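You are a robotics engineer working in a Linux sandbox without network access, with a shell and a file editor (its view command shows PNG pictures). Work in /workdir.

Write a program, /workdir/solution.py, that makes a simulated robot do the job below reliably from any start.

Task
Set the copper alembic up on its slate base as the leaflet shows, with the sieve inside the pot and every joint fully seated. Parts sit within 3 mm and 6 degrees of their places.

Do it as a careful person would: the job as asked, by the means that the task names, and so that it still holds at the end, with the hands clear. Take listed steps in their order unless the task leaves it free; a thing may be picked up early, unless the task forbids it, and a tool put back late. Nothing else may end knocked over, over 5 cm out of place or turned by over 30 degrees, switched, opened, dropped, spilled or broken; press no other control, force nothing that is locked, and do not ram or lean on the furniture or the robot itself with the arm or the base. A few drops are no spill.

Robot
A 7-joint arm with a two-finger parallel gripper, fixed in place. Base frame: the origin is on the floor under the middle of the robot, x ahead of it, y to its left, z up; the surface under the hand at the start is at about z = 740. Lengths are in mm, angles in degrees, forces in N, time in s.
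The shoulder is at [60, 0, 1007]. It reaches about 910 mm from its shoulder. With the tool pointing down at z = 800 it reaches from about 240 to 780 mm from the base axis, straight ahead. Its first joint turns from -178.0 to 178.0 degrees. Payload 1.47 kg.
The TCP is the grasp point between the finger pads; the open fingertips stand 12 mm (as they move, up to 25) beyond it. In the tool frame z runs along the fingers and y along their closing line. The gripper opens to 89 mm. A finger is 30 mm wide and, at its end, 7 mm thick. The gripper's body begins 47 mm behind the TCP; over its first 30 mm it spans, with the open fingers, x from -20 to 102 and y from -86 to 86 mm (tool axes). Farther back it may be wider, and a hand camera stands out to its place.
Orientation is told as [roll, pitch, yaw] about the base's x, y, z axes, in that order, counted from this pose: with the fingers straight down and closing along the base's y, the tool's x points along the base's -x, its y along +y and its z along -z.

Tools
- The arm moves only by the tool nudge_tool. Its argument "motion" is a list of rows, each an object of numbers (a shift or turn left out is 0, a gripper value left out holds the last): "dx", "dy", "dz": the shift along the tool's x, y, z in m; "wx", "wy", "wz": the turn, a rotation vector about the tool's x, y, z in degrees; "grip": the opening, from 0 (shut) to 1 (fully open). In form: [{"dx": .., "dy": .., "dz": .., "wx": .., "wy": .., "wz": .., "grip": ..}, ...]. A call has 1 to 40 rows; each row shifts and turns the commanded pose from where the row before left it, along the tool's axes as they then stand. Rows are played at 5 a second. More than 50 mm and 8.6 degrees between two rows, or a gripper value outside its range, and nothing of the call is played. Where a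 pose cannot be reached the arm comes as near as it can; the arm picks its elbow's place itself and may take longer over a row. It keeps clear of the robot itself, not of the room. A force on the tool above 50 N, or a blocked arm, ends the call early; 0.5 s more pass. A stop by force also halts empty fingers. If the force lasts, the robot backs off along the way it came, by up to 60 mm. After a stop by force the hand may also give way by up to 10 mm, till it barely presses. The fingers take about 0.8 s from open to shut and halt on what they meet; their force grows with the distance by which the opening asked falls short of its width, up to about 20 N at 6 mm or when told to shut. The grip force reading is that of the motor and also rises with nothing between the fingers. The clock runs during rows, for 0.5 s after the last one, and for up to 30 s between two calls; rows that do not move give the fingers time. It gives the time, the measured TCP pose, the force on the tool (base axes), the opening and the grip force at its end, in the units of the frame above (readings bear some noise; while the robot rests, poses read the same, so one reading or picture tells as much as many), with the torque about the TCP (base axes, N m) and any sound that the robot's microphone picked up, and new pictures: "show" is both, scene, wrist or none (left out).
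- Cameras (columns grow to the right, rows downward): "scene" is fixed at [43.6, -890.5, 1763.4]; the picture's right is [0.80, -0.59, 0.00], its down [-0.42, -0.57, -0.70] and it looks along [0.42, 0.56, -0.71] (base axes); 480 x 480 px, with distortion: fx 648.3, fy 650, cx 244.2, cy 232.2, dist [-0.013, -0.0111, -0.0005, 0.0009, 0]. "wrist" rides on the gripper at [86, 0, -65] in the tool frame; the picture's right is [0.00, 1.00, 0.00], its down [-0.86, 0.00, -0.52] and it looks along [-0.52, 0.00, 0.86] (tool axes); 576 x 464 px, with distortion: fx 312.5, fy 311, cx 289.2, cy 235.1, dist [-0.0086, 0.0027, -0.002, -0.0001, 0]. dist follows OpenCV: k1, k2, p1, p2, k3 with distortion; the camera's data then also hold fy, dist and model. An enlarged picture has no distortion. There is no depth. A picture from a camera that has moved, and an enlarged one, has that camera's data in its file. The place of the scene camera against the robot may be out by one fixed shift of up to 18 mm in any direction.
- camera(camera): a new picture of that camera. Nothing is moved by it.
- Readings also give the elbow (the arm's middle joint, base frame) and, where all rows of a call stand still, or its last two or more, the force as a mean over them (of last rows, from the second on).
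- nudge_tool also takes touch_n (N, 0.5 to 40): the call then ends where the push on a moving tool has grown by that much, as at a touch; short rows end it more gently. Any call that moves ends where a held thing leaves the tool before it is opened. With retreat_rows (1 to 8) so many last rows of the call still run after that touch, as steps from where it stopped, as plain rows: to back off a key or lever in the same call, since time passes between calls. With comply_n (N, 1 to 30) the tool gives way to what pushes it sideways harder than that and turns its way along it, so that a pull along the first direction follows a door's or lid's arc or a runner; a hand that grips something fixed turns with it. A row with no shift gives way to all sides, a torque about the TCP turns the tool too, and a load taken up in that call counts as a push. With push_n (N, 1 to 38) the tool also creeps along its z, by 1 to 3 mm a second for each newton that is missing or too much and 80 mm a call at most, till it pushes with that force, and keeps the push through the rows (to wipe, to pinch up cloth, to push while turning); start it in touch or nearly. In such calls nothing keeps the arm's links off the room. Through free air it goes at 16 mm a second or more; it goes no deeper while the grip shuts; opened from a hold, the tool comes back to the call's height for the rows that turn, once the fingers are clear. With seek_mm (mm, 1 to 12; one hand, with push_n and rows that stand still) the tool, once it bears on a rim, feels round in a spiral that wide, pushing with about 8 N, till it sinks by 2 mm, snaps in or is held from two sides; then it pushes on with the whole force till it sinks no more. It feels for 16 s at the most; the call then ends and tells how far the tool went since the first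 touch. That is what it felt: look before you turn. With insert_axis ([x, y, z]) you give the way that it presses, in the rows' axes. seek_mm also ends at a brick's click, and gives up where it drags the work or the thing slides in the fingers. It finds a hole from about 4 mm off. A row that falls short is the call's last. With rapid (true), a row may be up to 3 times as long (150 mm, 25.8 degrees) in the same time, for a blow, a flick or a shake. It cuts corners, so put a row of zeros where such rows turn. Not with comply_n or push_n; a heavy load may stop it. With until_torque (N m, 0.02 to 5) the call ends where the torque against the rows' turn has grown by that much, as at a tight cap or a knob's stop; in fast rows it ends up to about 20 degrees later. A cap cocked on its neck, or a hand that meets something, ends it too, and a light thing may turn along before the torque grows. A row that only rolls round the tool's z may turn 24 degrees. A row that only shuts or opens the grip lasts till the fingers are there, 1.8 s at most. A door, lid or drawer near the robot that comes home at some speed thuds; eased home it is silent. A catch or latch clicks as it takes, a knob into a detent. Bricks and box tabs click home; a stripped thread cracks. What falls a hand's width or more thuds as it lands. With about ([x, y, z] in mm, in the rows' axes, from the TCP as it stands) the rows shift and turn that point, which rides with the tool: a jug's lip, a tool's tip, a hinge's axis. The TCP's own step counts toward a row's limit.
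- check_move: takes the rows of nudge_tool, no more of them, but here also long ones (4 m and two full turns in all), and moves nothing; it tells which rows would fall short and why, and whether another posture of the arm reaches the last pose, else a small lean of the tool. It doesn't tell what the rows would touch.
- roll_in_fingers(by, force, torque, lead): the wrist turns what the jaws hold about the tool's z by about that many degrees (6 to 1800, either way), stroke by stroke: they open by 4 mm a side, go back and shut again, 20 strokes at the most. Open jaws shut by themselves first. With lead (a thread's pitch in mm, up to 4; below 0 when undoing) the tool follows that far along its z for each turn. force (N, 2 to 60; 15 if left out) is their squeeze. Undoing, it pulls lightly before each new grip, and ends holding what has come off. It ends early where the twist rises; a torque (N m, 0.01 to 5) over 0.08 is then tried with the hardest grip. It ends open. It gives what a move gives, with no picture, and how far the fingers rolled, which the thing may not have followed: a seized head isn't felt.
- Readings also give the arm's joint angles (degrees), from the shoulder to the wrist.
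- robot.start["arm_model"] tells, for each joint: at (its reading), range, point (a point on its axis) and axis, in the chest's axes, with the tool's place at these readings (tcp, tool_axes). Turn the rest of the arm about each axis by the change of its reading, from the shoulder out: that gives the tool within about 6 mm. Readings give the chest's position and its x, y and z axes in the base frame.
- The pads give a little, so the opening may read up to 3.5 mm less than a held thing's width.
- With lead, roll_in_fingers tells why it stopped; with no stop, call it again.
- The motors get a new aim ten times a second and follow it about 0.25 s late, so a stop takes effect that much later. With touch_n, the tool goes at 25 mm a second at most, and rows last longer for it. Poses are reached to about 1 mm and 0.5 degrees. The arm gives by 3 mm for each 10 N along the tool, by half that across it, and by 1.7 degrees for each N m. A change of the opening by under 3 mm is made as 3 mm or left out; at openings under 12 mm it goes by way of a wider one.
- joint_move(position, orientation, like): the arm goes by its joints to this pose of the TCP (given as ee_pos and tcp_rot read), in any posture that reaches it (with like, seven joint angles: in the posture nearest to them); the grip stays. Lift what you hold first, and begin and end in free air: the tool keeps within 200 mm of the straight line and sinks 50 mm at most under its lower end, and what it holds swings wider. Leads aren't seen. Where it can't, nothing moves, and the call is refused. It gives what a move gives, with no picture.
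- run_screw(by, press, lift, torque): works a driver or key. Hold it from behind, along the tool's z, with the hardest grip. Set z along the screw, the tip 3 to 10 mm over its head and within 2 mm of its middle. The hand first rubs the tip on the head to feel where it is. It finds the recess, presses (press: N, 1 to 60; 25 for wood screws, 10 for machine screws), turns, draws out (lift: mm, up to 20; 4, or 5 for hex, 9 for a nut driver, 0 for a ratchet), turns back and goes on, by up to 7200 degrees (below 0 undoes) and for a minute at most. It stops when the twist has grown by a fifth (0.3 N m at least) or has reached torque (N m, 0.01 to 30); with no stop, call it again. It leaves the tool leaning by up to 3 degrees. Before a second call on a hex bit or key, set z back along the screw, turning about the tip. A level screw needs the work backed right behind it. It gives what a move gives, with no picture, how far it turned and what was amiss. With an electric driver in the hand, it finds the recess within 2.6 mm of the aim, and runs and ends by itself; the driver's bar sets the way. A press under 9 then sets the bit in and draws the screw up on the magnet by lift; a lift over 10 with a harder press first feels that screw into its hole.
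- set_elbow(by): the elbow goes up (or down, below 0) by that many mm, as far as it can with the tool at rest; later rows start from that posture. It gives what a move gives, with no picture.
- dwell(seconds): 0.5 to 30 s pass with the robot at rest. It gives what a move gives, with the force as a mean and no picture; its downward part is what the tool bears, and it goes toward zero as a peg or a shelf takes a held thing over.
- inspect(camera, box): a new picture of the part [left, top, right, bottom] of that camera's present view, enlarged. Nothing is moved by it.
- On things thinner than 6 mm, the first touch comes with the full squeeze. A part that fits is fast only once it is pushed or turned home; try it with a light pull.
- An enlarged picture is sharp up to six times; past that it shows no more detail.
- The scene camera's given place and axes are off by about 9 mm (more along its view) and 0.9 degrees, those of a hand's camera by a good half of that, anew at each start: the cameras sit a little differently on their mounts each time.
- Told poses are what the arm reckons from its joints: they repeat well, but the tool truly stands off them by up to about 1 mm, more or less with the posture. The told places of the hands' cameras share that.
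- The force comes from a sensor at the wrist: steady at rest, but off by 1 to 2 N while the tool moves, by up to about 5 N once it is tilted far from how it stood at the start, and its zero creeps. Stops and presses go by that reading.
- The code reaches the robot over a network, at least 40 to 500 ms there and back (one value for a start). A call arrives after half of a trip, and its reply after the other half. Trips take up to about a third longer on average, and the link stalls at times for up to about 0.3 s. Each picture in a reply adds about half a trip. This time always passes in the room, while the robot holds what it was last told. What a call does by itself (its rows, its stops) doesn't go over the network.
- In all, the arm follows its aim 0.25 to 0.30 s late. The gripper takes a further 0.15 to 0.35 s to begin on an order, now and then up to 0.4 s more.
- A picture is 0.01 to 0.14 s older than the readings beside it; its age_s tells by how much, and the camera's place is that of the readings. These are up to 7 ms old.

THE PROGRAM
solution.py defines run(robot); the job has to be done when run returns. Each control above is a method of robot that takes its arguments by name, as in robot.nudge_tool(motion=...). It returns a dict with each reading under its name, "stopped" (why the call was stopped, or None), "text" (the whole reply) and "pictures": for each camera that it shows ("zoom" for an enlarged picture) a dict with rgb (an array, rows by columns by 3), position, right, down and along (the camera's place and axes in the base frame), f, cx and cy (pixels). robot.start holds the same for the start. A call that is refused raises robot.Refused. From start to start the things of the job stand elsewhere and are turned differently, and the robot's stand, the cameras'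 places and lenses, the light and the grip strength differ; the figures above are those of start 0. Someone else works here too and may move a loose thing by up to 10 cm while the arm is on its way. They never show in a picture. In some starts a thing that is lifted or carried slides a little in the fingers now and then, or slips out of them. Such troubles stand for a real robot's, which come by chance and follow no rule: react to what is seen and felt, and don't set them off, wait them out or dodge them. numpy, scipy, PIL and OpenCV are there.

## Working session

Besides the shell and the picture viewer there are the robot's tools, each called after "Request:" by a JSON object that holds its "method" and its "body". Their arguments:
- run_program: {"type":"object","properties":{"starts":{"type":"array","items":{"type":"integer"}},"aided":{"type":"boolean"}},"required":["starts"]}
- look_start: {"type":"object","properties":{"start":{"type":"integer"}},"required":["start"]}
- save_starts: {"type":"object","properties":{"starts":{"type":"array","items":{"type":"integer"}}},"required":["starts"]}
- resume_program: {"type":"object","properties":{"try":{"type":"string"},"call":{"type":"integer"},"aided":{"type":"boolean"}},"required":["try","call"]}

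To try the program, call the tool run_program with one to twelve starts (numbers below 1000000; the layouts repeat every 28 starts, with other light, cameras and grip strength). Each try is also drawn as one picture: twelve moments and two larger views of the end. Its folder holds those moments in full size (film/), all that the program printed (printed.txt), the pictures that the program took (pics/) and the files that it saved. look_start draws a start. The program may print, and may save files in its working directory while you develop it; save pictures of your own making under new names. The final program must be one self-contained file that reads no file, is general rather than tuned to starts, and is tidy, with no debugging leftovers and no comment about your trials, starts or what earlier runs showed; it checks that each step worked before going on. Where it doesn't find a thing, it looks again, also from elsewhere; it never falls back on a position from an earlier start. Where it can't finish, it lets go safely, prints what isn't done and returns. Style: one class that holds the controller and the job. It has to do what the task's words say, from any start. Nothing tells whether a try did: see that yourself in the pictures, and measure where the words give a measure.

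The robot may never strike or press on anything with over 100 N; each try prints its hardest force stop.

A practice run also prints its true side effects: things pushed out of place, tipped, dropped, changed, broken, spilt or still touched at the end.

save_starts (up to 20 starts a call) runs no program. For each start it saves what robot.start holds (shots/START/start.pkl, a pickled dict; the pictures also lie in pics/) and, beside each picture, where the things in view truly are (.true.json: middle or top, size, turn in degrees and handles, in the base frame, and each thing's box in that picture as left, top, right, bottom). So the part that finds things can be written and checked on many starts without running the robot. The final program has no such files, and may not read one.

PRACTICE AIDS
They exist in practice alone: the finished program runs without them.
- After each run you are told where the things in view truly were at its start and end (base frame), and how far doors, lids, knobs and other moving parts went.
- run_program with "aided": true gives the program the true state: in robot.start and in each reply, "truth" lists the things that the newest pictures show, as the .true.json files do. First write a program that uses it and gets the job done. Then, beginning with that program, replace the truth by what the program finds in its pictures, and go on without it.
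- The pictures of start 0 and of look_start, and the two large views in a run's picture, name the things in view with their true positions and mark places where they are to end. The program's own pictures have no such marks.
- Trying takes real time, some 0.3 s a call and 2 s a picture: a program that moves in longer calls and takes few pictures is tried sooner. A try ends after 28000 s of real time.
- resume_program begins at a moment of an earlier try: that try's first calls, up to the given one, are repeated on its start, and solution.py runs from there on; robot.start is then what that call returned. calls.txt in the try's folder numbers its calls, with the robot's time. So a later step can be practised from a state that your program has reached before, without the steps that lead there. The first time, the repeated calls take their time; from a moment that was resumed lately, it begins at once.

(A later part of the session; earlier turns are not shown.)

```bash
cd /workdir && sed -n 820,1300p core.py; cat dev_tail.py; cat mk.sh; cat st.py
```

```text
        return layer

    def candidates(self, name, layer, ground, origin):
        """The poses at which a thing's colours show, each with its score, the best first."""
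        model, peaks = MODELS[name], []
        for pose in attitudes(name):
            score = 1.0
            for material, points in model.colours:
                cells = np.round(mapped(pose, points) / CELL).astype(int)
                score *= np.mean([np.roll(layer(material, z), (-y, -x), (0, 1)) for x, y, z in cells], axis=0)
            score = cv2.GaussianBlur(score ** (1 / len(model.colours)), (0, 0), 0.6)
            for y, x in np.argwhere((score > 0.3) & (score == cv2.dilate(score, np.ones((9, 9))))):
                peaks.append((score[y, x] * likelihood(name, pose), ground[y, x], pose))
        peaks.sort(key=lambda peak: -peak[0])
        found = [(score, frame(spot - origin[:3, 3]) @ origin @ pose) for score, spot, pose in peaks[:1500]]
        if name in IN_REST and "rest" in self.places:
            found.insert(0, (0.6, self.places["rest"] @ IN_REST[name]))
        return found

    def taken(self, name, pose):
        """Whether something known stands where this pose puts the thing."""
        model = MODELS[name]
        for other, place in self.places.items():
            middle, known = mapped(inv(place) @ pose, model.middle), MODELS[other]
            if other == "leaflet":
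                if name != "rest" and box_distance(middle, known.bounds) < 0:
                    return True
            elif other not in ("slate", "rest") and name != "rest":
                near = 0.4 * (np.ptp(model.skin, axis=0).min() + np.ptp(known.skin, axis=0).min())
                if norm(middle - known.middle) < near or norm(known.skin - middle, axis=1).min() < 6:
                    return True
        return False

    def showing(self, name, pose, views):
        """The views that have a good part of a thing in sight."""
        points = mapped(pose, MODELS[name].skin)
        return [view for view in views if read_at(view.clear, pixels(
            view, mapped(inv(view.told @ self.skew), points))).mean() > (0.15 if name == "leaflet" else 0.6)]

    def verify(self, name, pose, views):
        """Fits a rough pose to the views; gives the fitted pose and its support."""
        roll = 100 if name == "coil" else 4 * (name in ANGULAR)
        slack = (4, 4, 4, 6, 6, roll) if 20 < lean(pose) < 160 else (4, 4, 8 * (name == "slate"), 0, 0, roll)
        return self.fit(name, pose, self.showing(name, pose, views), slack, pose @ frame(MODELS[name].middle), 7)

    def search(self, names, views, origin, area=WORK_AREA):
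        """Looks for the things in the views and notes where they are, the surest first."""
        ground = self.ground(origin, area)
        layer = self.colour_layers(views, ground)
        waiting = {name: self.candidates(name, layer, ground, origin) for name in names}
        trials = []
        while waiting:
            trials = [trial for trial in trials if trial.name in waiting and not self.taken(trial.name, trial.pose)]
            for name, queue in waiting.items():
                own = [trial for trial in trials if trial.name == name]
                while queue and len(own) < 8 and all(trial.merit < 0.62 * queue[0][0] for trial in own):
                    colour, rough = queue.pop(0)
                    if not any(alike(name, rough, trial.rough) for trial in own) and not self.taken(name, rough):
                        pose, support = self.verify(name, rough, views)
                        own.append(Record(name=name, rough=rough, pose=pose, merit=colour * support))
                        trials.append(own[-1])
            best = max(trials, key=lambda trial: trial.merit, default=None)
            if best is None or best.merit < 0.15:
                return
            self.places[best.name] = best.pose
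            self.found(best, trials)
            del waiting[best.name]

    def found(self, best, trials):
        pass

    def find_clutter(self, views):
        """Notes whatever else stands up from the table."""
        ground = self.ground(self.places["slate"], (WORK_AREA[0], 340, -170, 300))
        layer = self.colour_layers(views, ground)
        known = np.vstack([mapped(pose, MODELS[name].skin) for name, pose in self.places.items()])
        unknown = cKDTree(known[:, :2]).query(ground[..., :2])[0] > 16
        cloud = [np.zeros((1, 3))]
        for level in range(7, 40, 4):
            filled = np.uint8((layer("table", level) < 0.1) & (layer("other", level) > 0.65) & unknown)
            unknown = cv2.dilate(cv2.erode(filled, np.ones((3, 3))), np.ones((5, 5))) > 0
            cloud.append(ground[::2, ::2][unknown[::2, ::2]] + UP * CELL * (level + 2))
        self.clutter = np.vstack(cloud)

    def find_slate(self):
        """Turns the elbow up and looks over the table from high above until the slate shows."""
        goal = frame((400, 100, self.tool[2, 3] + 80)) @ spin(195) @ TOOL_DOWN
        self.swing(goal, self.postures([goal])[0][0])
        for azimuth in (15, -25, 55, -5, 35, -50, 80):
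            spot = mapped(spin(azimuth), (560, 0, self.table))
            views = self.look_down(spot, 450)
            if views:
                self.table_colour = commonest_colour(views)
                self.search(["slate"], views, frame(spot), (-330, 330, -420, 420))
                if "slate" in self.places and self.calibrate():
                    return True
                self.places.pop("slate", None)
        return False

    def calibrate(self):
        """Measures the slate and the camera's mount together, from pictures taken all round."""
        slate, self.skew = self.places["slate"], np.eye(4)
        away = bearing(slate[:3, 3])
        views = []
        for yaw, pitch, roll, distance in ((180, 26, 0, 300), (180, 0, 0, 230), (240, 10, 25, 260), (290, 0, 0, 240),
                                           (180, 50, 0, 260), (120, 10, -25, 260), (70, 0, 0, 240)):
            turns = [(abs(more), spin(away + yaw + more) @ tilt(pitch, roll)) for more in (0, -20, 20, -40, 40)]
            if self.go_to_best([(cost, self.aimed(slate[:3, 3] + 14 * UP, distance, turn)) for cost, turn in turns]):
                views.append(self.snap(mapped(slate, MODELS["slate"].skin), 25))
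        sightings = [(view, *self.fit("slate", slate, [view], (12, 12, 10, 0, 0, 2), reach=20)) for view in views]
        good = [(view, pose) for view, pose, support in sightings if support > SEEN]
        if len(good) < 4:
            return False
        terms = np.vstack([np.c_[np.eye(3), -view.told[:3, :3]] for view, _ in good])
        answer = np.linalg.lstsq(terms, np.ravel([pose[:3, 3] for _, pose in good]), rcond=None)[0]
        slate, self.skew = good[0][1], frame(answer[3:])
        slate[:3, 3] = answer[:3]
        for reach in (4, 1.5):
            slate, support = self.fit("slate", slate, views, (3, 3, 3, 0, 0, 1), reach=reach,
                                      mount_slack=(3, 3, 3, 0.7, 0.7, 0.7))
        self.places["slate"], self.table = slate, slate[2, 3]
        return support > SEEN

    def look_over(self, spots, distance):
        return [view for x, y in spots for view in self.look_down(mapped(self.places["slate"], (x, y, 0)), distance)]

    def missing(self, models):
        return [name for name in models if name not in self.places and name != self.held]

    def survey(self):
        """Looks over the whole work area, first from high up, and finds whatever is missing."""
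        views = self.look_over([(-400, 0), (-170, 70), (60, 70), (280, 0)], 430)
        self.table_colour = commonest_colour(views)
        self.search(self.missing(["rest", "leaflet"]), views, self.places["slate"])
        views += self.look_over([(x, -110) for x in (310, 130, -50, -230, -410)], 310)
        if "leaflet" in self.places:
            views += self.look_over([(x, 110) for x in (-410, -230, -50, 130, 310)], 310)
        self.review(views)
        self.search(self.missing(MODELS), views, self.places["slate"])
        self.find_clutter(views)

    def review(self, views):
        """Forgets the loose parts that the views don't show where they were."""
        for name in [name for name in PARTS if name in self.places and name not in self.done]:
            if len(self.showing(name, self.places[name], views)) > 1:
                self.places[name], support = self.verify(name, self.places[name], views)
                if support < 0.25:
                    self.last_seen[name] = self.places.pop(name)[:3, 3]

    def sharpen(self, name, spot=None, slack=3.0):
        """Measures where a thing stands from a picture enlarged round it, or round a spot of it."""
        pose, model = self.places[name], MODELS[name]
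        points = mapped(pose, model.skin)
        if name in FIXTURES:
            points = points[norm(points - spot, axis=1) < 45]
        view = self.snap(points, 6 + slack)
        turn = slack if name == "neck" or 20 < lean(pose) < 160 else 0
        about = frame(mapped(pose, model.middle))
        pose, support = self.fit(name, pose, [view], (slack, slack, 0, 0, 0, turn), about, 1.5 * slack)
        if support > SEEN:
            self.places[name] = pose
        return support > SEEN

    def look_again(self, name):
        """Looks for a part that isn't where it was: round about, then everywhere."""
        if name in self.places:
            self.last_seen[name] = self.places.pop(name)[:3, 3]
        self.grip(FULL_OPENING)
        if name in self.last_seen:
            x, y, _ = mapped(inv(self.places["slate"]), self.last_seen[name])
            views = self.look_over([(x + 70, y - 50), (x + 70, y + 40), (x - 70, y + 40), (x - 70, y - 50)], 310)
            self.review(views)
            self.search(self.missing(PARTS), views, self.places["slate"], (x - 240, x + 240, y - 240, y + 240))
        if self.missing(PARTS):
            self.survey()
        return name in self.places

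    # ------------------------------------------------------------ planning

    def home(self, name):
        """The poses in which a part is home, going by where its bearers were seen."""
        part = PARTS[name]
        pose = self.places["slate"] @ frame(part.seat)
        mouths = [mapped(self.places[below], mouth(below, name)) for below in part.on if below in self.done]
        if len(mouths) == 2:
            pose[:3, :3] = spin(bearing(mouths[1] - mouths[0]))[:3, :3]
        if mouths:
            pose[:2, 3] = np.mean(mouths, axis=0)[:2]
        poses = [pose] if name == "neck" else [pose @ spin(yaw) for yaw in range(0, 360, 15)]
        return Record(poses=poses, on=part.on, below=bearers(name), depth=part.depth, grips=part.grips[:1])

    def berth(self, name):
        """Poses in which a part can wait where it is easy to take: in the rest, or on a clear spot."""
        part, pose, slate = PARTS[name], self.places[name], self.places["slate"]
        if name == "thermometer":
            poses = [self.places["rest"] @ IN_REST[name] @ spin(yaw) for yaw in range(0, 360, 15)]
            return Record(poses=poses, on=["rest"], below=["rest"], depth=part.depth, grips=part.grips)
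        spots = mapped(slate, lattice((-360, 240, -120, -20, 0, 0), 20))
        room = cKDTree(self.obstacles(but=[name])[:, :2]).query(spots[:, :2])[0]
        spot = spots[np.argmax(np.minimum(room, 130) - 0.2 * np.abs(norm(spots[:, :2], axis=1) - 500))]
        lifted = frame(-mapped(pose, part.middle) * (1, 1, 0)) @ pose
        yaws = range(0, 360, 15) if lean(pose) < 20 else [bearing(-slate[:3, 1]) - bearing(pose[:3, 2])]
        poses = [frame(spot * (1, 1, 0)) @ spin(yaw) @ lifted for yaw in yaws]
        poses = [raised(p, self.table - mapped(p, part.skin)[:, 2].min()) for p in poses]
        return Record(poses=poses, on=[], below=[], depth=20, grips=part.grips)

    def plan_taking(self, name, height, width, pitch):
        """Poses above, at and after a grip with this pitch, or None."""
        part, pose = PARTS[name], self.places[name]
        yaws = np.arange(0, 360, 15)
        if name == "neck":
            yaws = (0, 180)
        elif lean(pose) > 20:
            yaws = bearing(pose[2, :3]) + np.array([0, -18, 18, 180, 162, 198])
        tips = np.vstack([lattice(box, 1e3) for box in hand_boxes(width + GAPE)[:2] + hand_boxes(width)[:2]])
        options = []
        for yaw in yaws:
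            grip = hold(height, width, yaw, pitch)
            grasp = pose @ grip.tool
            if lean(grasp) > 118 and mapped(grasp, tips)[:, 2].min() > self.table + 4:
                back = 55 + max(mapped(pose, part.skin)[:, 2].max() - grasp[2, 3], 0)
                blind = name == "neck" and grip.tool[0, 0] > 0
                options.append((0.3 * (180 - lean(grasp)) + 30 * abs(grasp[2, 1]) + 25 * blind,
                                [grasp @ frame((0, 0, -back)), grasp, raised(grasp, LIFT)], grip))
        return self.choose(options, width + GAPE, self.obstacles(but=[name]))

    def plan_setting(self, name, target, in_hand, width):
        """Poses above, at and after the target, or None."""
        goals = [seat @ inv(in_hand) for seat in target.poses]
        options = [(0, [raised(goal, target.depth + 12), goal, raised(goal, 60)], index)
                   for index, goal in enumerate(goals)]
        return self.choose(options, width + GAPE, self.obstacles(but=[name, *target.below]))

    def plan(self, name, target):
        """The way to take a part that also lets it be set on the target, or None."""
        slant = lean(self.places[name])
        best = None
        for pitch in sorted(PITCHES, key=lambda pitch: abs(abs(pitch) - slant)):
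            for height, width in target.grips:
                extra = 10 * (pitch > 70)
                if best and best.cost < extra + 0.3 * abs(abs(pitch) - slant):
                    continue
                taking = self.plan_taking(name, height, width, pitch)
                setting = taking and self.plan_setting(name, target, inv(taking.tag.tool), width)
                if setting:
                    taking.cost += extra + setting.cost
                    best = taking if best is None or taking.cost < best.cost else best
        return best

    def hemmed_in(self):
        """The loose parts that will be hard to take when their turn comes, the towers being in the way."""
        now, names = dict(self.places), []
        for name in itertools.chain(*STEPS):
            if name in self.places and name not in self.done and name != "neck":
                plan = self.plan(name, self.home(name))
                if plan is None or plan.room < TIGHT:
                    names.append((name, plan.room if plan else 0))
            self.places[name] = self.home(name).poses[0]
        self.places = now
        return names

    # ------------------------------------------------------------ handling

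    def take(self, name, plan):
        """Grips a part and lifts it. False if it isn't in the hand afterwards."""
        grip, part = plan.tag, PARTS[name]
        self.grip(FULL_OPENING)
        top = mapped(self.places[name], part.middle) * (1, 1, 0) + UP * mapped(self.places[name], part.skin)[:, 2].max()
        if not self.look_closely(name, top, plan.poses[1]) or not self.sharpen(name):
            return False
        grasp = self.places[name] @ grip.tool
        above = grasp @ inv(plan.poses[1]) @ plan.poses[0]
        self.grip(grip.width + GAPE)
        if not self.travel(above, plan.angles[0]) or not self.is_at(name, self.places[name]):
            return False
        if self.slide(grasp, pace=3, touch_n=5):
            self.settle(grasp)
            if self.is_at(name, self.places[name]):
                self.grip(0)
                if abs(self.opening - grip.width + 1) < 4:
                    return self.lift(name, grip.width)
                self.grip(grip.width + GAPE)
        self.slide(above, pace=8)
        return False

    def is_at(self, name, pose):
        """Whether a picture shows the part at this pose."""
        middle = mapped(pose, PARTS[name].middle)
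        view = self.snap(mapped(pose, PARTS[name].skin))
        seen, support = self.fit(name, pose, [view], (2, 2, 1, 1, 1, 1), frame(middle))
        return support > 0.25 and norm(mapped(seen, PARTS[name].middle) - middle) < 4

    def lift(self, name, width):
        """Notes how the part sits between the pads, which have centred and squared it, and lifts it."""
        pose = inv(self.tool) @ self.places.pop(name)
        normal = pose[:3, 1] * np.sign(pose[1, 1]) if name == "neck" else unit((0, 1, 0) - pose[1, 2] * pose[:3, 2])
        pose = frame(turn=np.degrees(np.cross(normal, (0, 1, 0)))) @ pose
        pose[1, 3] = 0
        self.held, self.held_width, self.in_hand, self.seen_in_hand = name, width, pose, pose
        self.seen_in_hand = self.fit_in_hand(self.snap(mapped(self.tool @ pose, PARTS[name].skin)), 0.7)[0]
        self.slide(raised(self.aim, LIFT), pace=6)
        return self.held is not None

    def fit_in_hand(self, view, slack):
        """How the part is seen to sit in the hand, having slid about that far between the pads."""
        about = self.tool @ frame((0, 0, fingertip(self.held_width) - 8))
        pose, support = self.fit(self.held, self.tool @ self.seen_in_hand, [view],
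                                 (slack, 0.4, slack, 0.4, 1.5 * slack, 0.4), about, 2.5 * slack)
        return inv(self.tool) @ pose, support

    def follow_slide(self):
        """Takes into account how far the part has slid in the fingers, if it clearly has."""
        seen = self.seen_in_hand
        view = self.snap(mapped(self.tool @ seen, PARTS[self.held].skin), 12)
        best = self.support(self.held, self.tool @ seen, [view])
        for slack in (1, 3, 8):
            pose, support = self.fit_in_hand(view, slack)
            if support > best + 0.07:
                seen, best = pose, support
        self.in_hand, self.seen_in_hand = seen @ inv(self.seen_in_hand) @ self.in_hand, seen

    def lower(self, goal):
        """Lowers the tool by touch till it sinks no more; gives how far above the goal that is."""
        force = 5
        while force < 12 and self.held:
            height = self.tool[2, 3]
            untouched = self.slide(raised(self.aim, goal[2, 3] - 6 - self.aim[2, 3]), pace=1.2, touch_n=force)
            if untouched or self.tool[2, 3] < goal[2, 3] + 1:
                break
            force += 4 * (height - self.tool[2, 3] < 0.7)
        return self.tool[2, 3] - goal[2, 3]

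    def put(self, name, where):
        """Sets the part in the hand on its seat and lets go once it is felt to be home."""
        for offset in ((0, 0), (0, 0), (1.7, 0), (-1.7, 0), (0, 1.7), (0, -1.7)):
            self.follow_slide()
            target = where()
            plan = self.plan_setting(name, target, self.in_hand, self.held_width)
            if plan is None:
                return False
            for below in target.on * (not any(offset)):
                spot = mapped(self.places[below], mouth(below, name))
                if self.look_closely(below, spot, plan.poses[1]) and self.held:
                    self.sharpen(below, spot, 2)
                if not self.held:
                    return False
            seat = frame((*offset, 0)) @ where().poses[plan.tag]
            arrived = self.travel(raised(seat @ inv(self.in_hand), target.depth + 12), plan.angles[0])
            if not self.held:
                return False
            if arrived:
                self.follow_slide()
                goal = seat @ inv(self.in_hand)
                self.slide(raised(goal, target.depth + 5), pace=4)
                self.settle(raised(goal, target.depth + 5))
                gap = self.held and self.lower(goal)
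                if self.held and -5 < gap < 3:
                    return self.let_go(name, seat)
                self.slide(raised(self.aim, goal[2, 3] + target.depth + 20 - self.aim[2, 3]), pace=4)
            if not self.held:
                return False
        return False

    def let_go(self, name, seat):
        """Opens the fingers, draws the hand off and sees that the part stays on its seat."""
        self.places[name], self.held = seat, None
        self.grip(self.held_width + GAPE)
        self.slide(raised(self.aim, 60), pace=8)
        self.grip(FULL_OPENING)
        return self.sharpen(name, slack=2) and norm(self.places[name][:3, 3] - seat[:3, 3]) < 5

    def set_aside(self, name, room):
        """Moves a part to where it is easy to take, if there is more room for that than given."""
        target = self.berth(name)
        plan = self.plan(name, target)
        return plan is not None and plan.room > room + 3 and self.take(name, plan) and self.put(name, lambda: target)

    def install(self, name):
        for _ in range(4):
            if name not in self.places and not self.look_again(name):
                continue
            plan = self.plan(name, self.home(name))
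            if (plan is None or plan.room < TIGHT) and name != "neck" and self.set_aside(name, plan.room if plan else 0):
                continue
            if plan and self.take(name, plan) and self.put(name, lambda: self.home(name)):
                self.done.append(name)
                return True
            if self.held:
                return False
            self.look_again(name)
        return False

    def difficulty(self, name):
        plan = name in self.places and self.plan(name, self.home(name))
        return plan.cost if plan else np.inf

    def assemble(self):
        if not self.find_slate():
            return
        self.survey()
        for name, room in self.hemmed_in():
            self.set_aside(name, room)
        for step in STEPS:
            if not all(self.install(name) for name in sorted(step, key=self.difficulty)):
                return

    def build(self):
        self.assemble()
        missing = [name for name in PARTS if name not in self.done]
        print("Not set up: " + ", ".join(missing) if missing else "The alembic is set up.")


def run(robot):
    AlembicBuilder(robot).build()

# ======================= development wrapper
import pickle, traceback, time
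NAMES={'spirit burner':'burner','glass receiver':'receiver','black stove':'stove','brass stand':'stand','copper pot':'pot','plant sieve':'sieve','copper column':'column','onion dome':'dome','cooling bucket':'bucket','cooling coil':'coil','swan neck':'neck','dial thermometer':'thermometer','slate alembic base':'slate','alembic leaflet':'leaflet','coffee bean jar':'jar'}
DBG=open('dbg.txt','w')
def say(*a): print(*a,file=DBG,flush=True)
def r1(v): return np.round(np.array(v,float),1).tolist()
class Spy:
    def __init__(s,robot): s.r=robot; s.start=robot.start; s.Refused=robot.Refused; s.truth={}; s.n=0; s.t=0; s.fresh={}; s.eat(robot.start)
    def eat(s,r):
        s.t=r.get('time',s.t)
        if r.get('truth'):
            s.fresh={NAMES.get(t['name'],t['name']):t for t in r['truth']}; s.truth.update(s.fresh)
    def __getattr__(s,k):
        def f(**kw):
            r=getattr(s.r,k)(**kw); s.n+=1; s.eat(r)
            if r.get('stopped') and 'as much as was asked' not in r['stopped']: say('   STOP',s.n,k,r['stopped'],'F',r.get('force'),'w',r.get('grip_width'))
            if 'sound' in r.get('text','').lower() : say('   SOUND',s.n,[l for l in r['text'].split('\n') if 'sound' in l.lower()])
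            return r
        return f
class Dev(AlembicBuilder):
    def __init__(s,robot):
        s.log=[]; s.stack=[]; super().__init__(Spy(robot))
    def tr(s,n,pose):
        t=s.robot.fresh.get(n)
        if not t or n not in PARTS: return ''
        return f"err {r1(mapped(pose,(0,0,PARTS[n].height/2))-t['centre'])} tilt {lean(pose):.1f}/{t['tilt']}"
    def snap(s,*a,**k):
        v=super().snap(*a,**k); v.index=len(s.log)
        s.log.append(dict(tool=s.tool,opening=s.opening,held=s.held,in_hand=s.in_hand,places=dict(s.places),skew=s.skew,stack=list(s.stack),truth=s.robot.fresh,call=s.robot.n,done=list(s.done),told=v.told,focal=v.focal,centre=v.centre))
        return v
    def fit(s,name,pose,views,*a,**k):
        p,u=super().fit(name,pose,views,*a,**k)
        if s.stack and s.stack[-1][0] in ('sharpen','is_at','review','inspect_all'):
            m=MODELS[name].middle
            d=mapped(p,m)-mapped(pose,m)
            say('  '*len(s.stack),'fit',name,[v.index for v in views],f'u{u:.2f} d',r1(d@s.tool[:3,:3] if s.held==name else d),r1(turn_of(p@inv(pose))),s.tr(name,p))
        return p,u
def found(s,b,trials):
    t=s.robot.truth.get(b.name); o=[x.merit for x in trials if x.name==b.name and not alike(b.name,x.pose,b.pose)]
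    e=norm((mapped(b.pose,(0,0,MODELS[b.name].height/2))-t['centre'])[:2]) if t and b.name in PARTS or t and b.name=='jar' else 0
    say('  '*len(s.stack),'found',b.name,f'm{b.merit:.2f} x{max(o,default=0):.2f} e{e:.0f} lean{lean(b.pose):.0f}','NOTE wrong' if e>5 else '')
Dev.found=found
def traced(name):
    base=getattr(AlembicBuilder,name)
    def f(s,*a,**k):
        tag=a[0] if a and isinstance(a[0],str) else ''
        quiet=name in QUIET
        if not quiet: say('  '*len(s.stack)+f'> {name} {tag} call {s.robot.n} t {s.robot.t:.0f}')
        s.stack.append((name,tag)); old=s.in_hand
        try: r=base(s,*a,**k)
        finally: s.stack.pop()
        if name=='plan': x=r and f'w{r.tag.width} lean{180-lean(r.poses[1]):.0f} r{r.room:.0f} c{r.cost:.0f} q{np.round(r.angles[1]).tolist()}'
        elif name=='slide':
            if 'touch_n' in k and not r: say('  '*len(s.stack)+f'  touch: {r} off goal {r1((s.tool-a[0])[:3,3])} F {r1(s.force)} call {s.robot.n}')
            return r
        elif name=='lower':
            say('  '*len(s.stack)+f'  gap {r:.1f} drift {r1((s.tool-a[0])[:2,3])} call {s.robot.n}'); return r
        elif name=='review': return r
        elif name=='lift':
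            t=s.robot.fresh.get(tag); s.t0=t and mapped(inv(s.log[-1]['tool']),t['centre'])
            say('  '*len(s.stack)+f'  grip bias {r1((s.seen_in_hand-s.in_hand)[:3,3])} {r1(turn_of(s.seen_in_hand@inv(s.in_hand)))} w{s.opening} {r}'); return r
        elif name=='follow_slide':
            t=s.robot.fresh.get(s.held); c=(0,0,PARTS[s.held].height/2)
            say('  '*len(s.stack)+f'  slid {r1(mapped(s.in_hand,c)-mapped(old,c))} {r1(turn_of(s.in_hand@inv(old)))} view {len(s.log)-1} true {r1(mapped(inv(s.tool),t["centre"])-s.t0) if t and s.t0 is not None else [0]} '+s.tr(s.held,s.tool@s.in_hand)); return r
        else: x=r if isinstance(r,(bool,np.bool_,list,type(None),str)) else ''
        if name=='plan' and s.stack[-1:] and s.stack[-1][0] not in('install','set_aside'): return r
        if not quiet or not r or name=='plan': say('  '*len(s.stack)+f'< {name} {tag} {x} w{s.opening}')
        if name=='calibrate': say('   skew',r1(s.skew[:3,3]),np.round(turn_of(s.skew),2),'slate',r1(s.places['slate'][:3,3]),bearing(s.places['slate'][:3,0]).round(2))
        return r
    setattr(Dev,name,f)
QUIET=('sharpen','lift','is_at','review','look_closely','lower','let_go','follow_slide','travel','plan','slide','swing','difficulty')
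for n in ('find_slate','calibrate','survey','look_again','hemmed_in','take','put','set_aside','install','inspect_all','give_up')+QUIET:
    if hasattr(AlembicBuilder,n): traced(n)
def run(robot):
    d=Dev(robot); t=time.process_time()
    try:
        d.build()
    except Exception: say(traceback.format_exc()); print('CRASH',traceback.format_exc()[-300:])
    say('end calls',d.robot.n,'t',d.robot.t,'cpu',time.process_time()-t)
    pickle.dump(dict(log=d.log,start={k:v for k,v in robot.start.items()},skew=d.skew,places=d.places),open('log.pkl','wb'))
#!/bin/bash
# usage: mk.sh CHEAT(0/1)
( cat core.py; echo; echo "CHEAT=${1:-0}; EXTRA=${2:-0}"; cat dev_tail.py ) > solution.py; python3 -m py_compile solution.py
import sys,re
for f in sys.argv[1:]:
    print('==',f); cur=''; M=[]; G=[]
    for l in open(f+'/dbg.txt'):
        l=l.rstrip(); t=l.strip()
        if '> install' in l or '> set_aside' in l: cur=l.split()[2]
        m=re.search(r'found (\w+) m([\d.]+) x([\d.]+)',l)
        if m:
            if float(m[2])<0.24 or float(m[2])-float(m[3])<0.06 or 'NOTE' in l or cur: print(' ',t)
            continue
        m=re.search(r'gap (\S+) drift \[(.*?), (.*?)\]',l)
        if m:
            G.append(f'{cur[:3]}{m[1]}')
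            if abs(float(m[1]))>2 or max(abs(float(m[2])),abs(float(m[3])))>1.2: print(' ',cur,t)
            continue
        m=re.search(r'slid \[(.*?)\] \[(.*?)\].*true \[(.*?)\]',l)
        if m:
            if max(abs(float(x)) for x in (m[1]+','+m[2]+','+m[3]).split(','))>1.8: print(' ',cur,t)
            continue
        if 'touch:' in l:
            if 'off goal' in l and cur and 'take' in last: print(' ',cur,t)
            continue
        if t.startswith('> '): last=t
        m=re.search(r'fit (\w+) \[(\d+)\] u([\d.]+)(?: .*err \[(.*?), (.*?), (.*?)\] tilt ([\d.]+)/(\d+))?',l)
        if m:
            if float(m[3])<0.38 or m[4] and (max(abs(float(m[i])) for i in (4,5,6))>3 or abs(float(m[7])-float(m[8]))>3): print(' ',t[:150])
        elif 'False' in l or 'STOP' in l or 'SOUND' in l or '> look_again' in l or '> set_aside' in l or l.startswith('end') or 'Error' in l or 'File' in l or 'NOTE' in l: print(' ',t[:170])
    print('  gaps',' '.join(G))
```

```bash
cd /workdir && ./mk.sh && nproc && ls runs | tail -5
```

```text
2
012_start3
012_start5
012_start7
013_start1
013_start10
```

Request:
{"method": "run_program", "body": {"starts": [0,4,5,6,7,8], "aided": true}}

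```text
start 0: the program ran to its end; ended at 496 s after 300 calls; force stops 0; side effects: none; picture: runs/014_start0/film.png
truly, at the start (base frame, mm): spirit burner middle [546.0, 139.0, 758.0], turned 98.0 degrees; glass receiver middle [436.0, -246.0, 760.0], turned -80.0 degrees; black stove middle [470.0, -88.0, 766.0], turned 48.0 degrees; brass stand middle [709.0, 190.0, 773.0], turned -179.0 degrees; copper pot middle [476.0, 32.0, 774.0], turned 13.0 degrees; plant sieve middle [474.0, -182.0, 756.0], turned -2.0 degrees; copper column middle [610.0, 46.0, 763.0], turned -31.0 degrees; onion dome middle [711.0, 38.0, 769.0], turned 137.0 degrees; cooling bucket middle [479.0, -516.0, 776.0], turned -83.0 degrees; cooling coil middle [475.0, -460.0, 763.0], turned 43.0 degrees; swan neck middle [665.0, -440.0, 803.0], turned -90.0 degrees; dial thermometer middle [710.0, -502.0, 757.0], turned -35.0 degrees; blue capped bottle middle [470.0, 274.0, 777.0], turned -90.0 degrees; pink capped bottle middle [534.0, 274.0, 777.0], turned -90.0 degrees; orange capped bottle middle [470.0, 337.0, 777.0], turned -90.0 degrees; slate alembic base middle [610.0, -190.0, 751.0], turned -90.0 degrees
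truly, at the end (base frame, mm): spirit burner middle [546.0, 139.0, 758.0], turned 98.0 degrees; glass receiver middle [609.0, -255.0, 774.0], turned -65.0 degrees; black stove middle [470.0, -88.0, 766.0], turned 48.0 degrees; copper pot middle [476.0, 32.0, 774.0], turned 13.0 degrees; plant sieve middle [474.0, -182.0, 756.0], turned -2.0 degrees; copper column middle [610.0, 46.0, 763.0], turned -31.0 degrees; cooling bucket middle [479.0, -516.0, 776.0], turned -83.0 degrees; cooling coil middle [475.0, -460.0, 763.0], turned 43.0 degrees; swan neck middle [665.0, -440.0, 803.0], turned -90.0 degrees; dial thermometer middle [710.0, -502.0, 757.0], turned -35.0 degrees; slate alembic base middle [610.0, -190.0, 751.0], turned -90.0 degrees; alembic leaflet middle [884.0, -175.0, 873.0], turned -94.0 degrees
Not set up: burner, stove, stand, pot, bucket, sieve, coil, column, dome, neck, thermometer

start 4: the program ran to its end; ended at 971 s after 593 calls; force stops 0; side effects: al thermometer is still touched; picture: runs/014_start4/film.png
truly, at the start (base frame, mm): spirit burner middle [656.0, 286.0, 758.0], turned -147.0 degrees; glass receiver middle [370.0, -242.0, 760.0], turned -74.0 degrees; black stove middle [633.0, -97.0, 766.0], turned 147.0 degrees; brass stand middle [491.0, 273.0, 773.0], turned -117.0 degrees; copper pot middle [501.0, 126.0, 774.0], turned -85.0 degrees; plant sieve middle [390.0, -85.0, 756.0], turned 101.0 degrees; copper column middle [380.0, 143.0, 763.0], turned -4.0 degrees; onion dome middle [385.0, 61.0, 769.0], turned 174.0 degrees; cooling bucket middle [389.0, -364.0, 776.0], turned -141.0 degrees; cooling coil middle [650.0, -316.0, 763.0], turned 9.0 degrees; swan neck middle [565.0, -340.0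, 803.0], turned -90.0 degrees; dial thermometer middle [395.0, -179.0, 757.0], turned 43.0 degrees; blue capped bottle middle [370.0, 374.0, 777.0], turned -90.0 degrees; pink capped bottle middle [434.0, 374.0, 777.0], turned -90.0 degrees; slate alembic base middle [510.0, -90.0, 751.0], turned -90.0 degrees; orange capped bottle middle [370.0, 437.0, 777.0], turned -90.0 degrees
truly, at the end (base frame, mm): spirit burner middle [510.0, -25.0, 772.0], turned -177.0 degrees; glass receiver middle [509.0, -155.0, 774.0], turned -57.0 degrees; black stove middle [510.0, -25.0, 780.0], turned 158.0 degrees; brass stand middle [510.0, -156.0, 787.0], turned -177.0 degrees; copper pot middle [511.0, -25.0, 833.0], turned -100.0 degrees; copper column middle [510.0, -26.0, 880.0], turned -33.0 degrees; onion dome middle [510.0, -26.0, 922.0], turned 159.0 degrees; cooling bucket middle [511.0, -156.0, 849.0], turned -111.0 degrees; cooling coil middle [511.0, -156.0, 853.0], turned 164.0 degrees; swan neck middle [510.0, -91.0, 941.0], turned -89.0 degrees; dial thermometer middle [507.0, -29.0, 1016.0], turned 78.0 degrees; slate alembic base middle [510.0, -90.0, 751.0], turned -90.0 degrees; alembic leaflet middle [827.0, -153.0, 873.0], turned -91.0 degrees
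Not set up: thermometer

start 5: the program ran to its end; ended at 856 s after 497 calls; force stops 0; side effects: none; picture: runs/014_start5/film.png
truly, at the start (base frame, mm): spirit burner middle [177.0, 535.0, 758.0], turned 23.0 degrees; glass receiver middle [536.0, 100.0, 760.0], turned -43.0 degrees; black stove middle [393.0, 283.0, 766.0], turned -52.0 degrees; brass stand middle [375.0, 479.0, 773.0], turned 176.0 degrees; copper pot middle [268.0, 425.0, 774.0], turned 122.0 degrees; plant sieve middle [511.0, 502.0, 756.0], turned -166.0 degrees; copper column middle [449.0, 553.0, 763.0], turned 64.0 degrees; onion dome middle [335.0, 614.0, 769.0], turned 5.0 degrees; cooling bucket middle [453.0, 205.0, 776.0], turned -137.0 degrees; cooling coil middle [593.0, 129.0, 763.0], turned -136.0 degrees; swan neck middle [746.0, 195.0, 803.0], turned -45.0 degrees; dial thermometer middle [607.0, 15.0, 757.0], turned -167.0 degrees; blue capped bottle middle [103.0, 561.0, 777.0], turned -45.0 degrees; orange capped bottle middle [59.0, 606.0, 777.0], turned -45.0 degrees; pink capped bottle middle [148.0, 607.0, 777.0], turned -45.0 degrees; black capped bottle middle [104.0, 651.0, 777.0], turned -45.0 degrees
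truly, at the end (base frame, mm): spirit burner middle [485.0, 379.0, 772.0], turned 68.0 degrees; glass receiver middle [576.0, 287.0, 774.0], turned -27.0 degrees; black stove middle [484.0, 379.0, 780.0], turned -52.0 degrees; brass stand middle [577.0, 287.0, 787.0], turned 146.0 degrees; copper pot middle [484.0, 379.0, 833.0], turned 92.0 degrees; copper column middle [485.0, 379.0, 880.0], turned 49.0 degrees; onion dome middle [486.0, 379.0, 922.0], turned -25.0 degrees; cooling bucket middle [577.0, 287.0, 849.0], turned -137.0 degrees; cooling coil middle [577.0, 286.0, 853.0], turned -147.0 degrees; swan neck middle [532.0, 332.0, 941.0], turned -45.0 degrees; dial thermometer middle [486.0, 378.0, 982.0], turned -123.0 degrees; slate alembic base middle [530.0, 332.0, 751.0], turned -45.0 degrees; alembic leaflet middle [820.0, 486.0, 873.0], turned -62.0 degrees
The alembic is set up.

start 6: the program ran to its end; ended at 273 s after 161 calls; force stops 0; side effects: none; picture: runs/014_start6/film.png
truly, at the start (base frame, mm): spirit burner middle [397.0, 430.0, 758.0], turned 33.0 degrees; glass receiver middle [610.0, -48.0, 760.0], turned -121.0 degrees; black stove middle [320.0, 305.0, 766.0], turned -60.0 degrees; brass stand middle [279.0, 448.0, 773.0], turned -1.0 degrees; copper pot middle [276.0, 661.0, 774.0], turned -151.0 degrees; plant sieve middle [520.0, 437.0, 756.0], turned -164.0 degrees; copper column middle [648.0, 342.0, 763.0], turned 46.0 degrees; onion dome middle [188.0, 487.0, 769.0], turned 118.0 degrees; cooling bucket middle [663.0, 1.0, 776.0], turned -61.0 degrees; cooling coil middle [531.0, 34.0, 763.0], turned -3.0 degrees; swan neck middle [711.0, 159.0, 803.0], turned -45.0 degrees; dial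 thermometer middle [681.0, 272.0, 757.0], turned -87.0 degrees; slate alembic base middle [495.0, 297.0, 751.0], turned -45.0 degrees
truly, at the end (base frame, mm): spirit burner middle [449.0, 342.0, 772.0], turned 18.0 degrees; glass receiver middle [610.0, -48.0, 760.0], turned -121.0 degrees; black stove middle [320.0, 305.0, 766.0], turned -60.0 degrees; brass stand middle [279.0, 448.0, 773.0], turned -1.0 degrees; copper pot middle [276.0, 661.0, 774.0], turned -151.0 degrees; plant sieve middle [520.0, 437.0, 756.0], turned -164.0 degrees; copper column middle [648.0, 342.0, 763.0], turned 46.0 degrees; onion dome middle [188.0, 487.0, 769.0], turned 118.0 degrees; cooling bucket middle [663.0, 1.0, 776.0], turned -61.0 degrees; cooling coil middle [531.0, 34.0, 763.0], turned -3.0 degrees; swan neck middle [711.0, 159.0, 803.0], turned -45.0 degrees; dial thermometer middle [681.0, 272.0, 757.0], turned -87.0 degrees; slate alembic base middle [495.0, 297.0, 751.0], turned -45.0 degrees; alembic leaflet middle [720.0, 506.0, 873.0], turned -47.0 degrees; pink capped bottle middle [113.0, 571.0, 777.0], turned -45.0 degrees
Not set up: receiver, stove, stand, pot, bucket, sieve, coil, column, dome, neck, thermometer

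start 7: the program ran to its end; ended at 987 s after 550 calls; force stops 0; side effects: none; picture: runs/014_start7/film.png
truly, at the start (base frame, mm): spirit burner middle [54.0, 527.0, 758.0], turned -30.0 degrees; glass receiver middle [391.0, 232.0, 760.0], turned 111.0 degrees; black stove middle [142.0, 484.0, 766.0], turned 138.0 degrees; brass stand middle [453.0, 512.0, 773.0], turned 15.0 degrees; copper pot middle [198.0, 712.0, 774.0], turned -13.0 degrees; plant sieve middle [254.0, 378.0, 756.0], turned -52.0 degrees; copper column middle [103.0, 594.0, 763.0], turned 99.0 degrees; onion dome middle [240.0, 580.0, 769.0], turned 67.0 degrees; cooling bucket middle [698.0, 419.0, 776.0], turned -64.0 degrees; cooling coil middle [588.0, 200.0, 800.0], turned -45.0 degrees; swan neck middle [605.0, 265.0, 803.0], turned -45.0 degrees; dial thermometer middle [411.0, 154.0, 757.0], turned 4.0 degrees; slate alembic base middle [389.0, 403.0, 751.0], turned -45.0 degrees
truly, at the end (base frame, mm): spirit burner middle [343.0, 449.0, 772.0], turned -60.0 degrees; glass receiver middle [435.0, 358.0, 774.0], turned 126.0 degrees; black stove middle [343.0, 450.0, 780.0], turned 108.0 degrees; brass stand middle [435.0, 358.0, 787.0], turned 15.0 degrees; copper pot middle [344.0, 450.0, 833.0], turned -29.0 degrees; copper column middle [345.0, 450.0, 880.0], turned 69.0 degrees; onion dome middle [345.0, 450.0, 922.0], turned 46.0 degrees; cooling bucket middle [435.0, 357.0, 849.0], turned -53.0 degrees; cooling coil middle [435.0, 357.0, 853.0], turned -26.0 degrees; swan neck middle [391.0, 404.0, 941.0], turned -46.0 degrees; dial thermometer middle [346.0, 450.0, 982.0], turned 34.0 degrees; slate alembic base middle [389.0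, 403.0, 751.0], turned -45.0 degrees; alembic leaflet middle [533.0, 693.0, 873.0], turned -44.0 degrees
The alembic is set up.

start 8: the program ran to its end; ended at 982 s after 508 calls; force stops 0; side effects: none; picture: runs/014_start8/film.png
truly, at the start (base frame, mm): spirit burner middle [265.0, 323.0, 758.0], turned 168.0 degrees; glass receiver middle [523.0, 114.0, 760.0], turned 69.0 degrees; black stove middle [127.0, 444.0, 766.0], turned 129.0 degrees; brass stand middle [188.0, 714.0, 773.0], turned -160.0 degrees; copper pot middle [216.0, 502.0, 774.0], turned -114.0 degrees; plant sieve middle [538.0, 460.0, 756.0], turned -123.0 degrees; copper column middle [294.0, 610.0, 763.0], turned 15.0 degrees; onion dome middle [449.0, 559.0, 769.0], turned 152.0 degrees; cooling bucket middle [392.0, 180.0, 776.0], turned 107.0 degrees; cooling coil middle [657.0, 322.0, 763.0], turned -178.0 degrees; swan neck middle [640.0, 230.0, 803.0], turned -45.0 degrees; dial thermometer middle [727.0, 217.0, 757.0], turned 22.0 degrees; blue capped bottle middle [-3.0, 597.0, 777.0], turned -45.0 degrees; pink capped bottle middle [42.0, 642.0, 777.0], turned -45.0 degrees; orange capped bottle middle [-48.0, 641.0, 777.0], turned -45.0 degrees; black capped bottle middle [-2.0, 687.0, 777.0], turned -45.0 degrees
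truly, at the end (base frame, mm): spirit burner middle [379.0, 414.0, 772.0], turned 168.0 degrees; glass receiver middle [470.0, 322.0, 774.0], turned 100.0 degrees; black stove middle [379.0, 413.0, 780.0], turned 98.0 degrees; brass stand middle [471.0, 322.0, 787.0], turned 155.0 degrees; copper pot middle [378.0, 413.0, 833.0], turned -129.0 degrees; copper column middle [378.0, 414.0, 880.0], turned 0.0 degrees; onion dome middle [379.0, 413.0, 922.0], turned 152.0 degrees; cooling bucket middle [471.0, 321.0, 849.0], turned 122.0 degrees; cooling coil middle [471.0, 321.0, 853.0], turned -157.0 degrees; swan neck middle [425.0, 367.0, 941.0], turned -45.0 degrees; dial thermometer middle [379.0, 413.0, 982.0], turned 52.0 degrees; slate alembic base middle [424.0, 368.0, 751.0], turned -45.0 degrees; alembic leaflet middle [571.0, 661.0, 873.0], turned -45.0 degrees
The alembic is set up.
```

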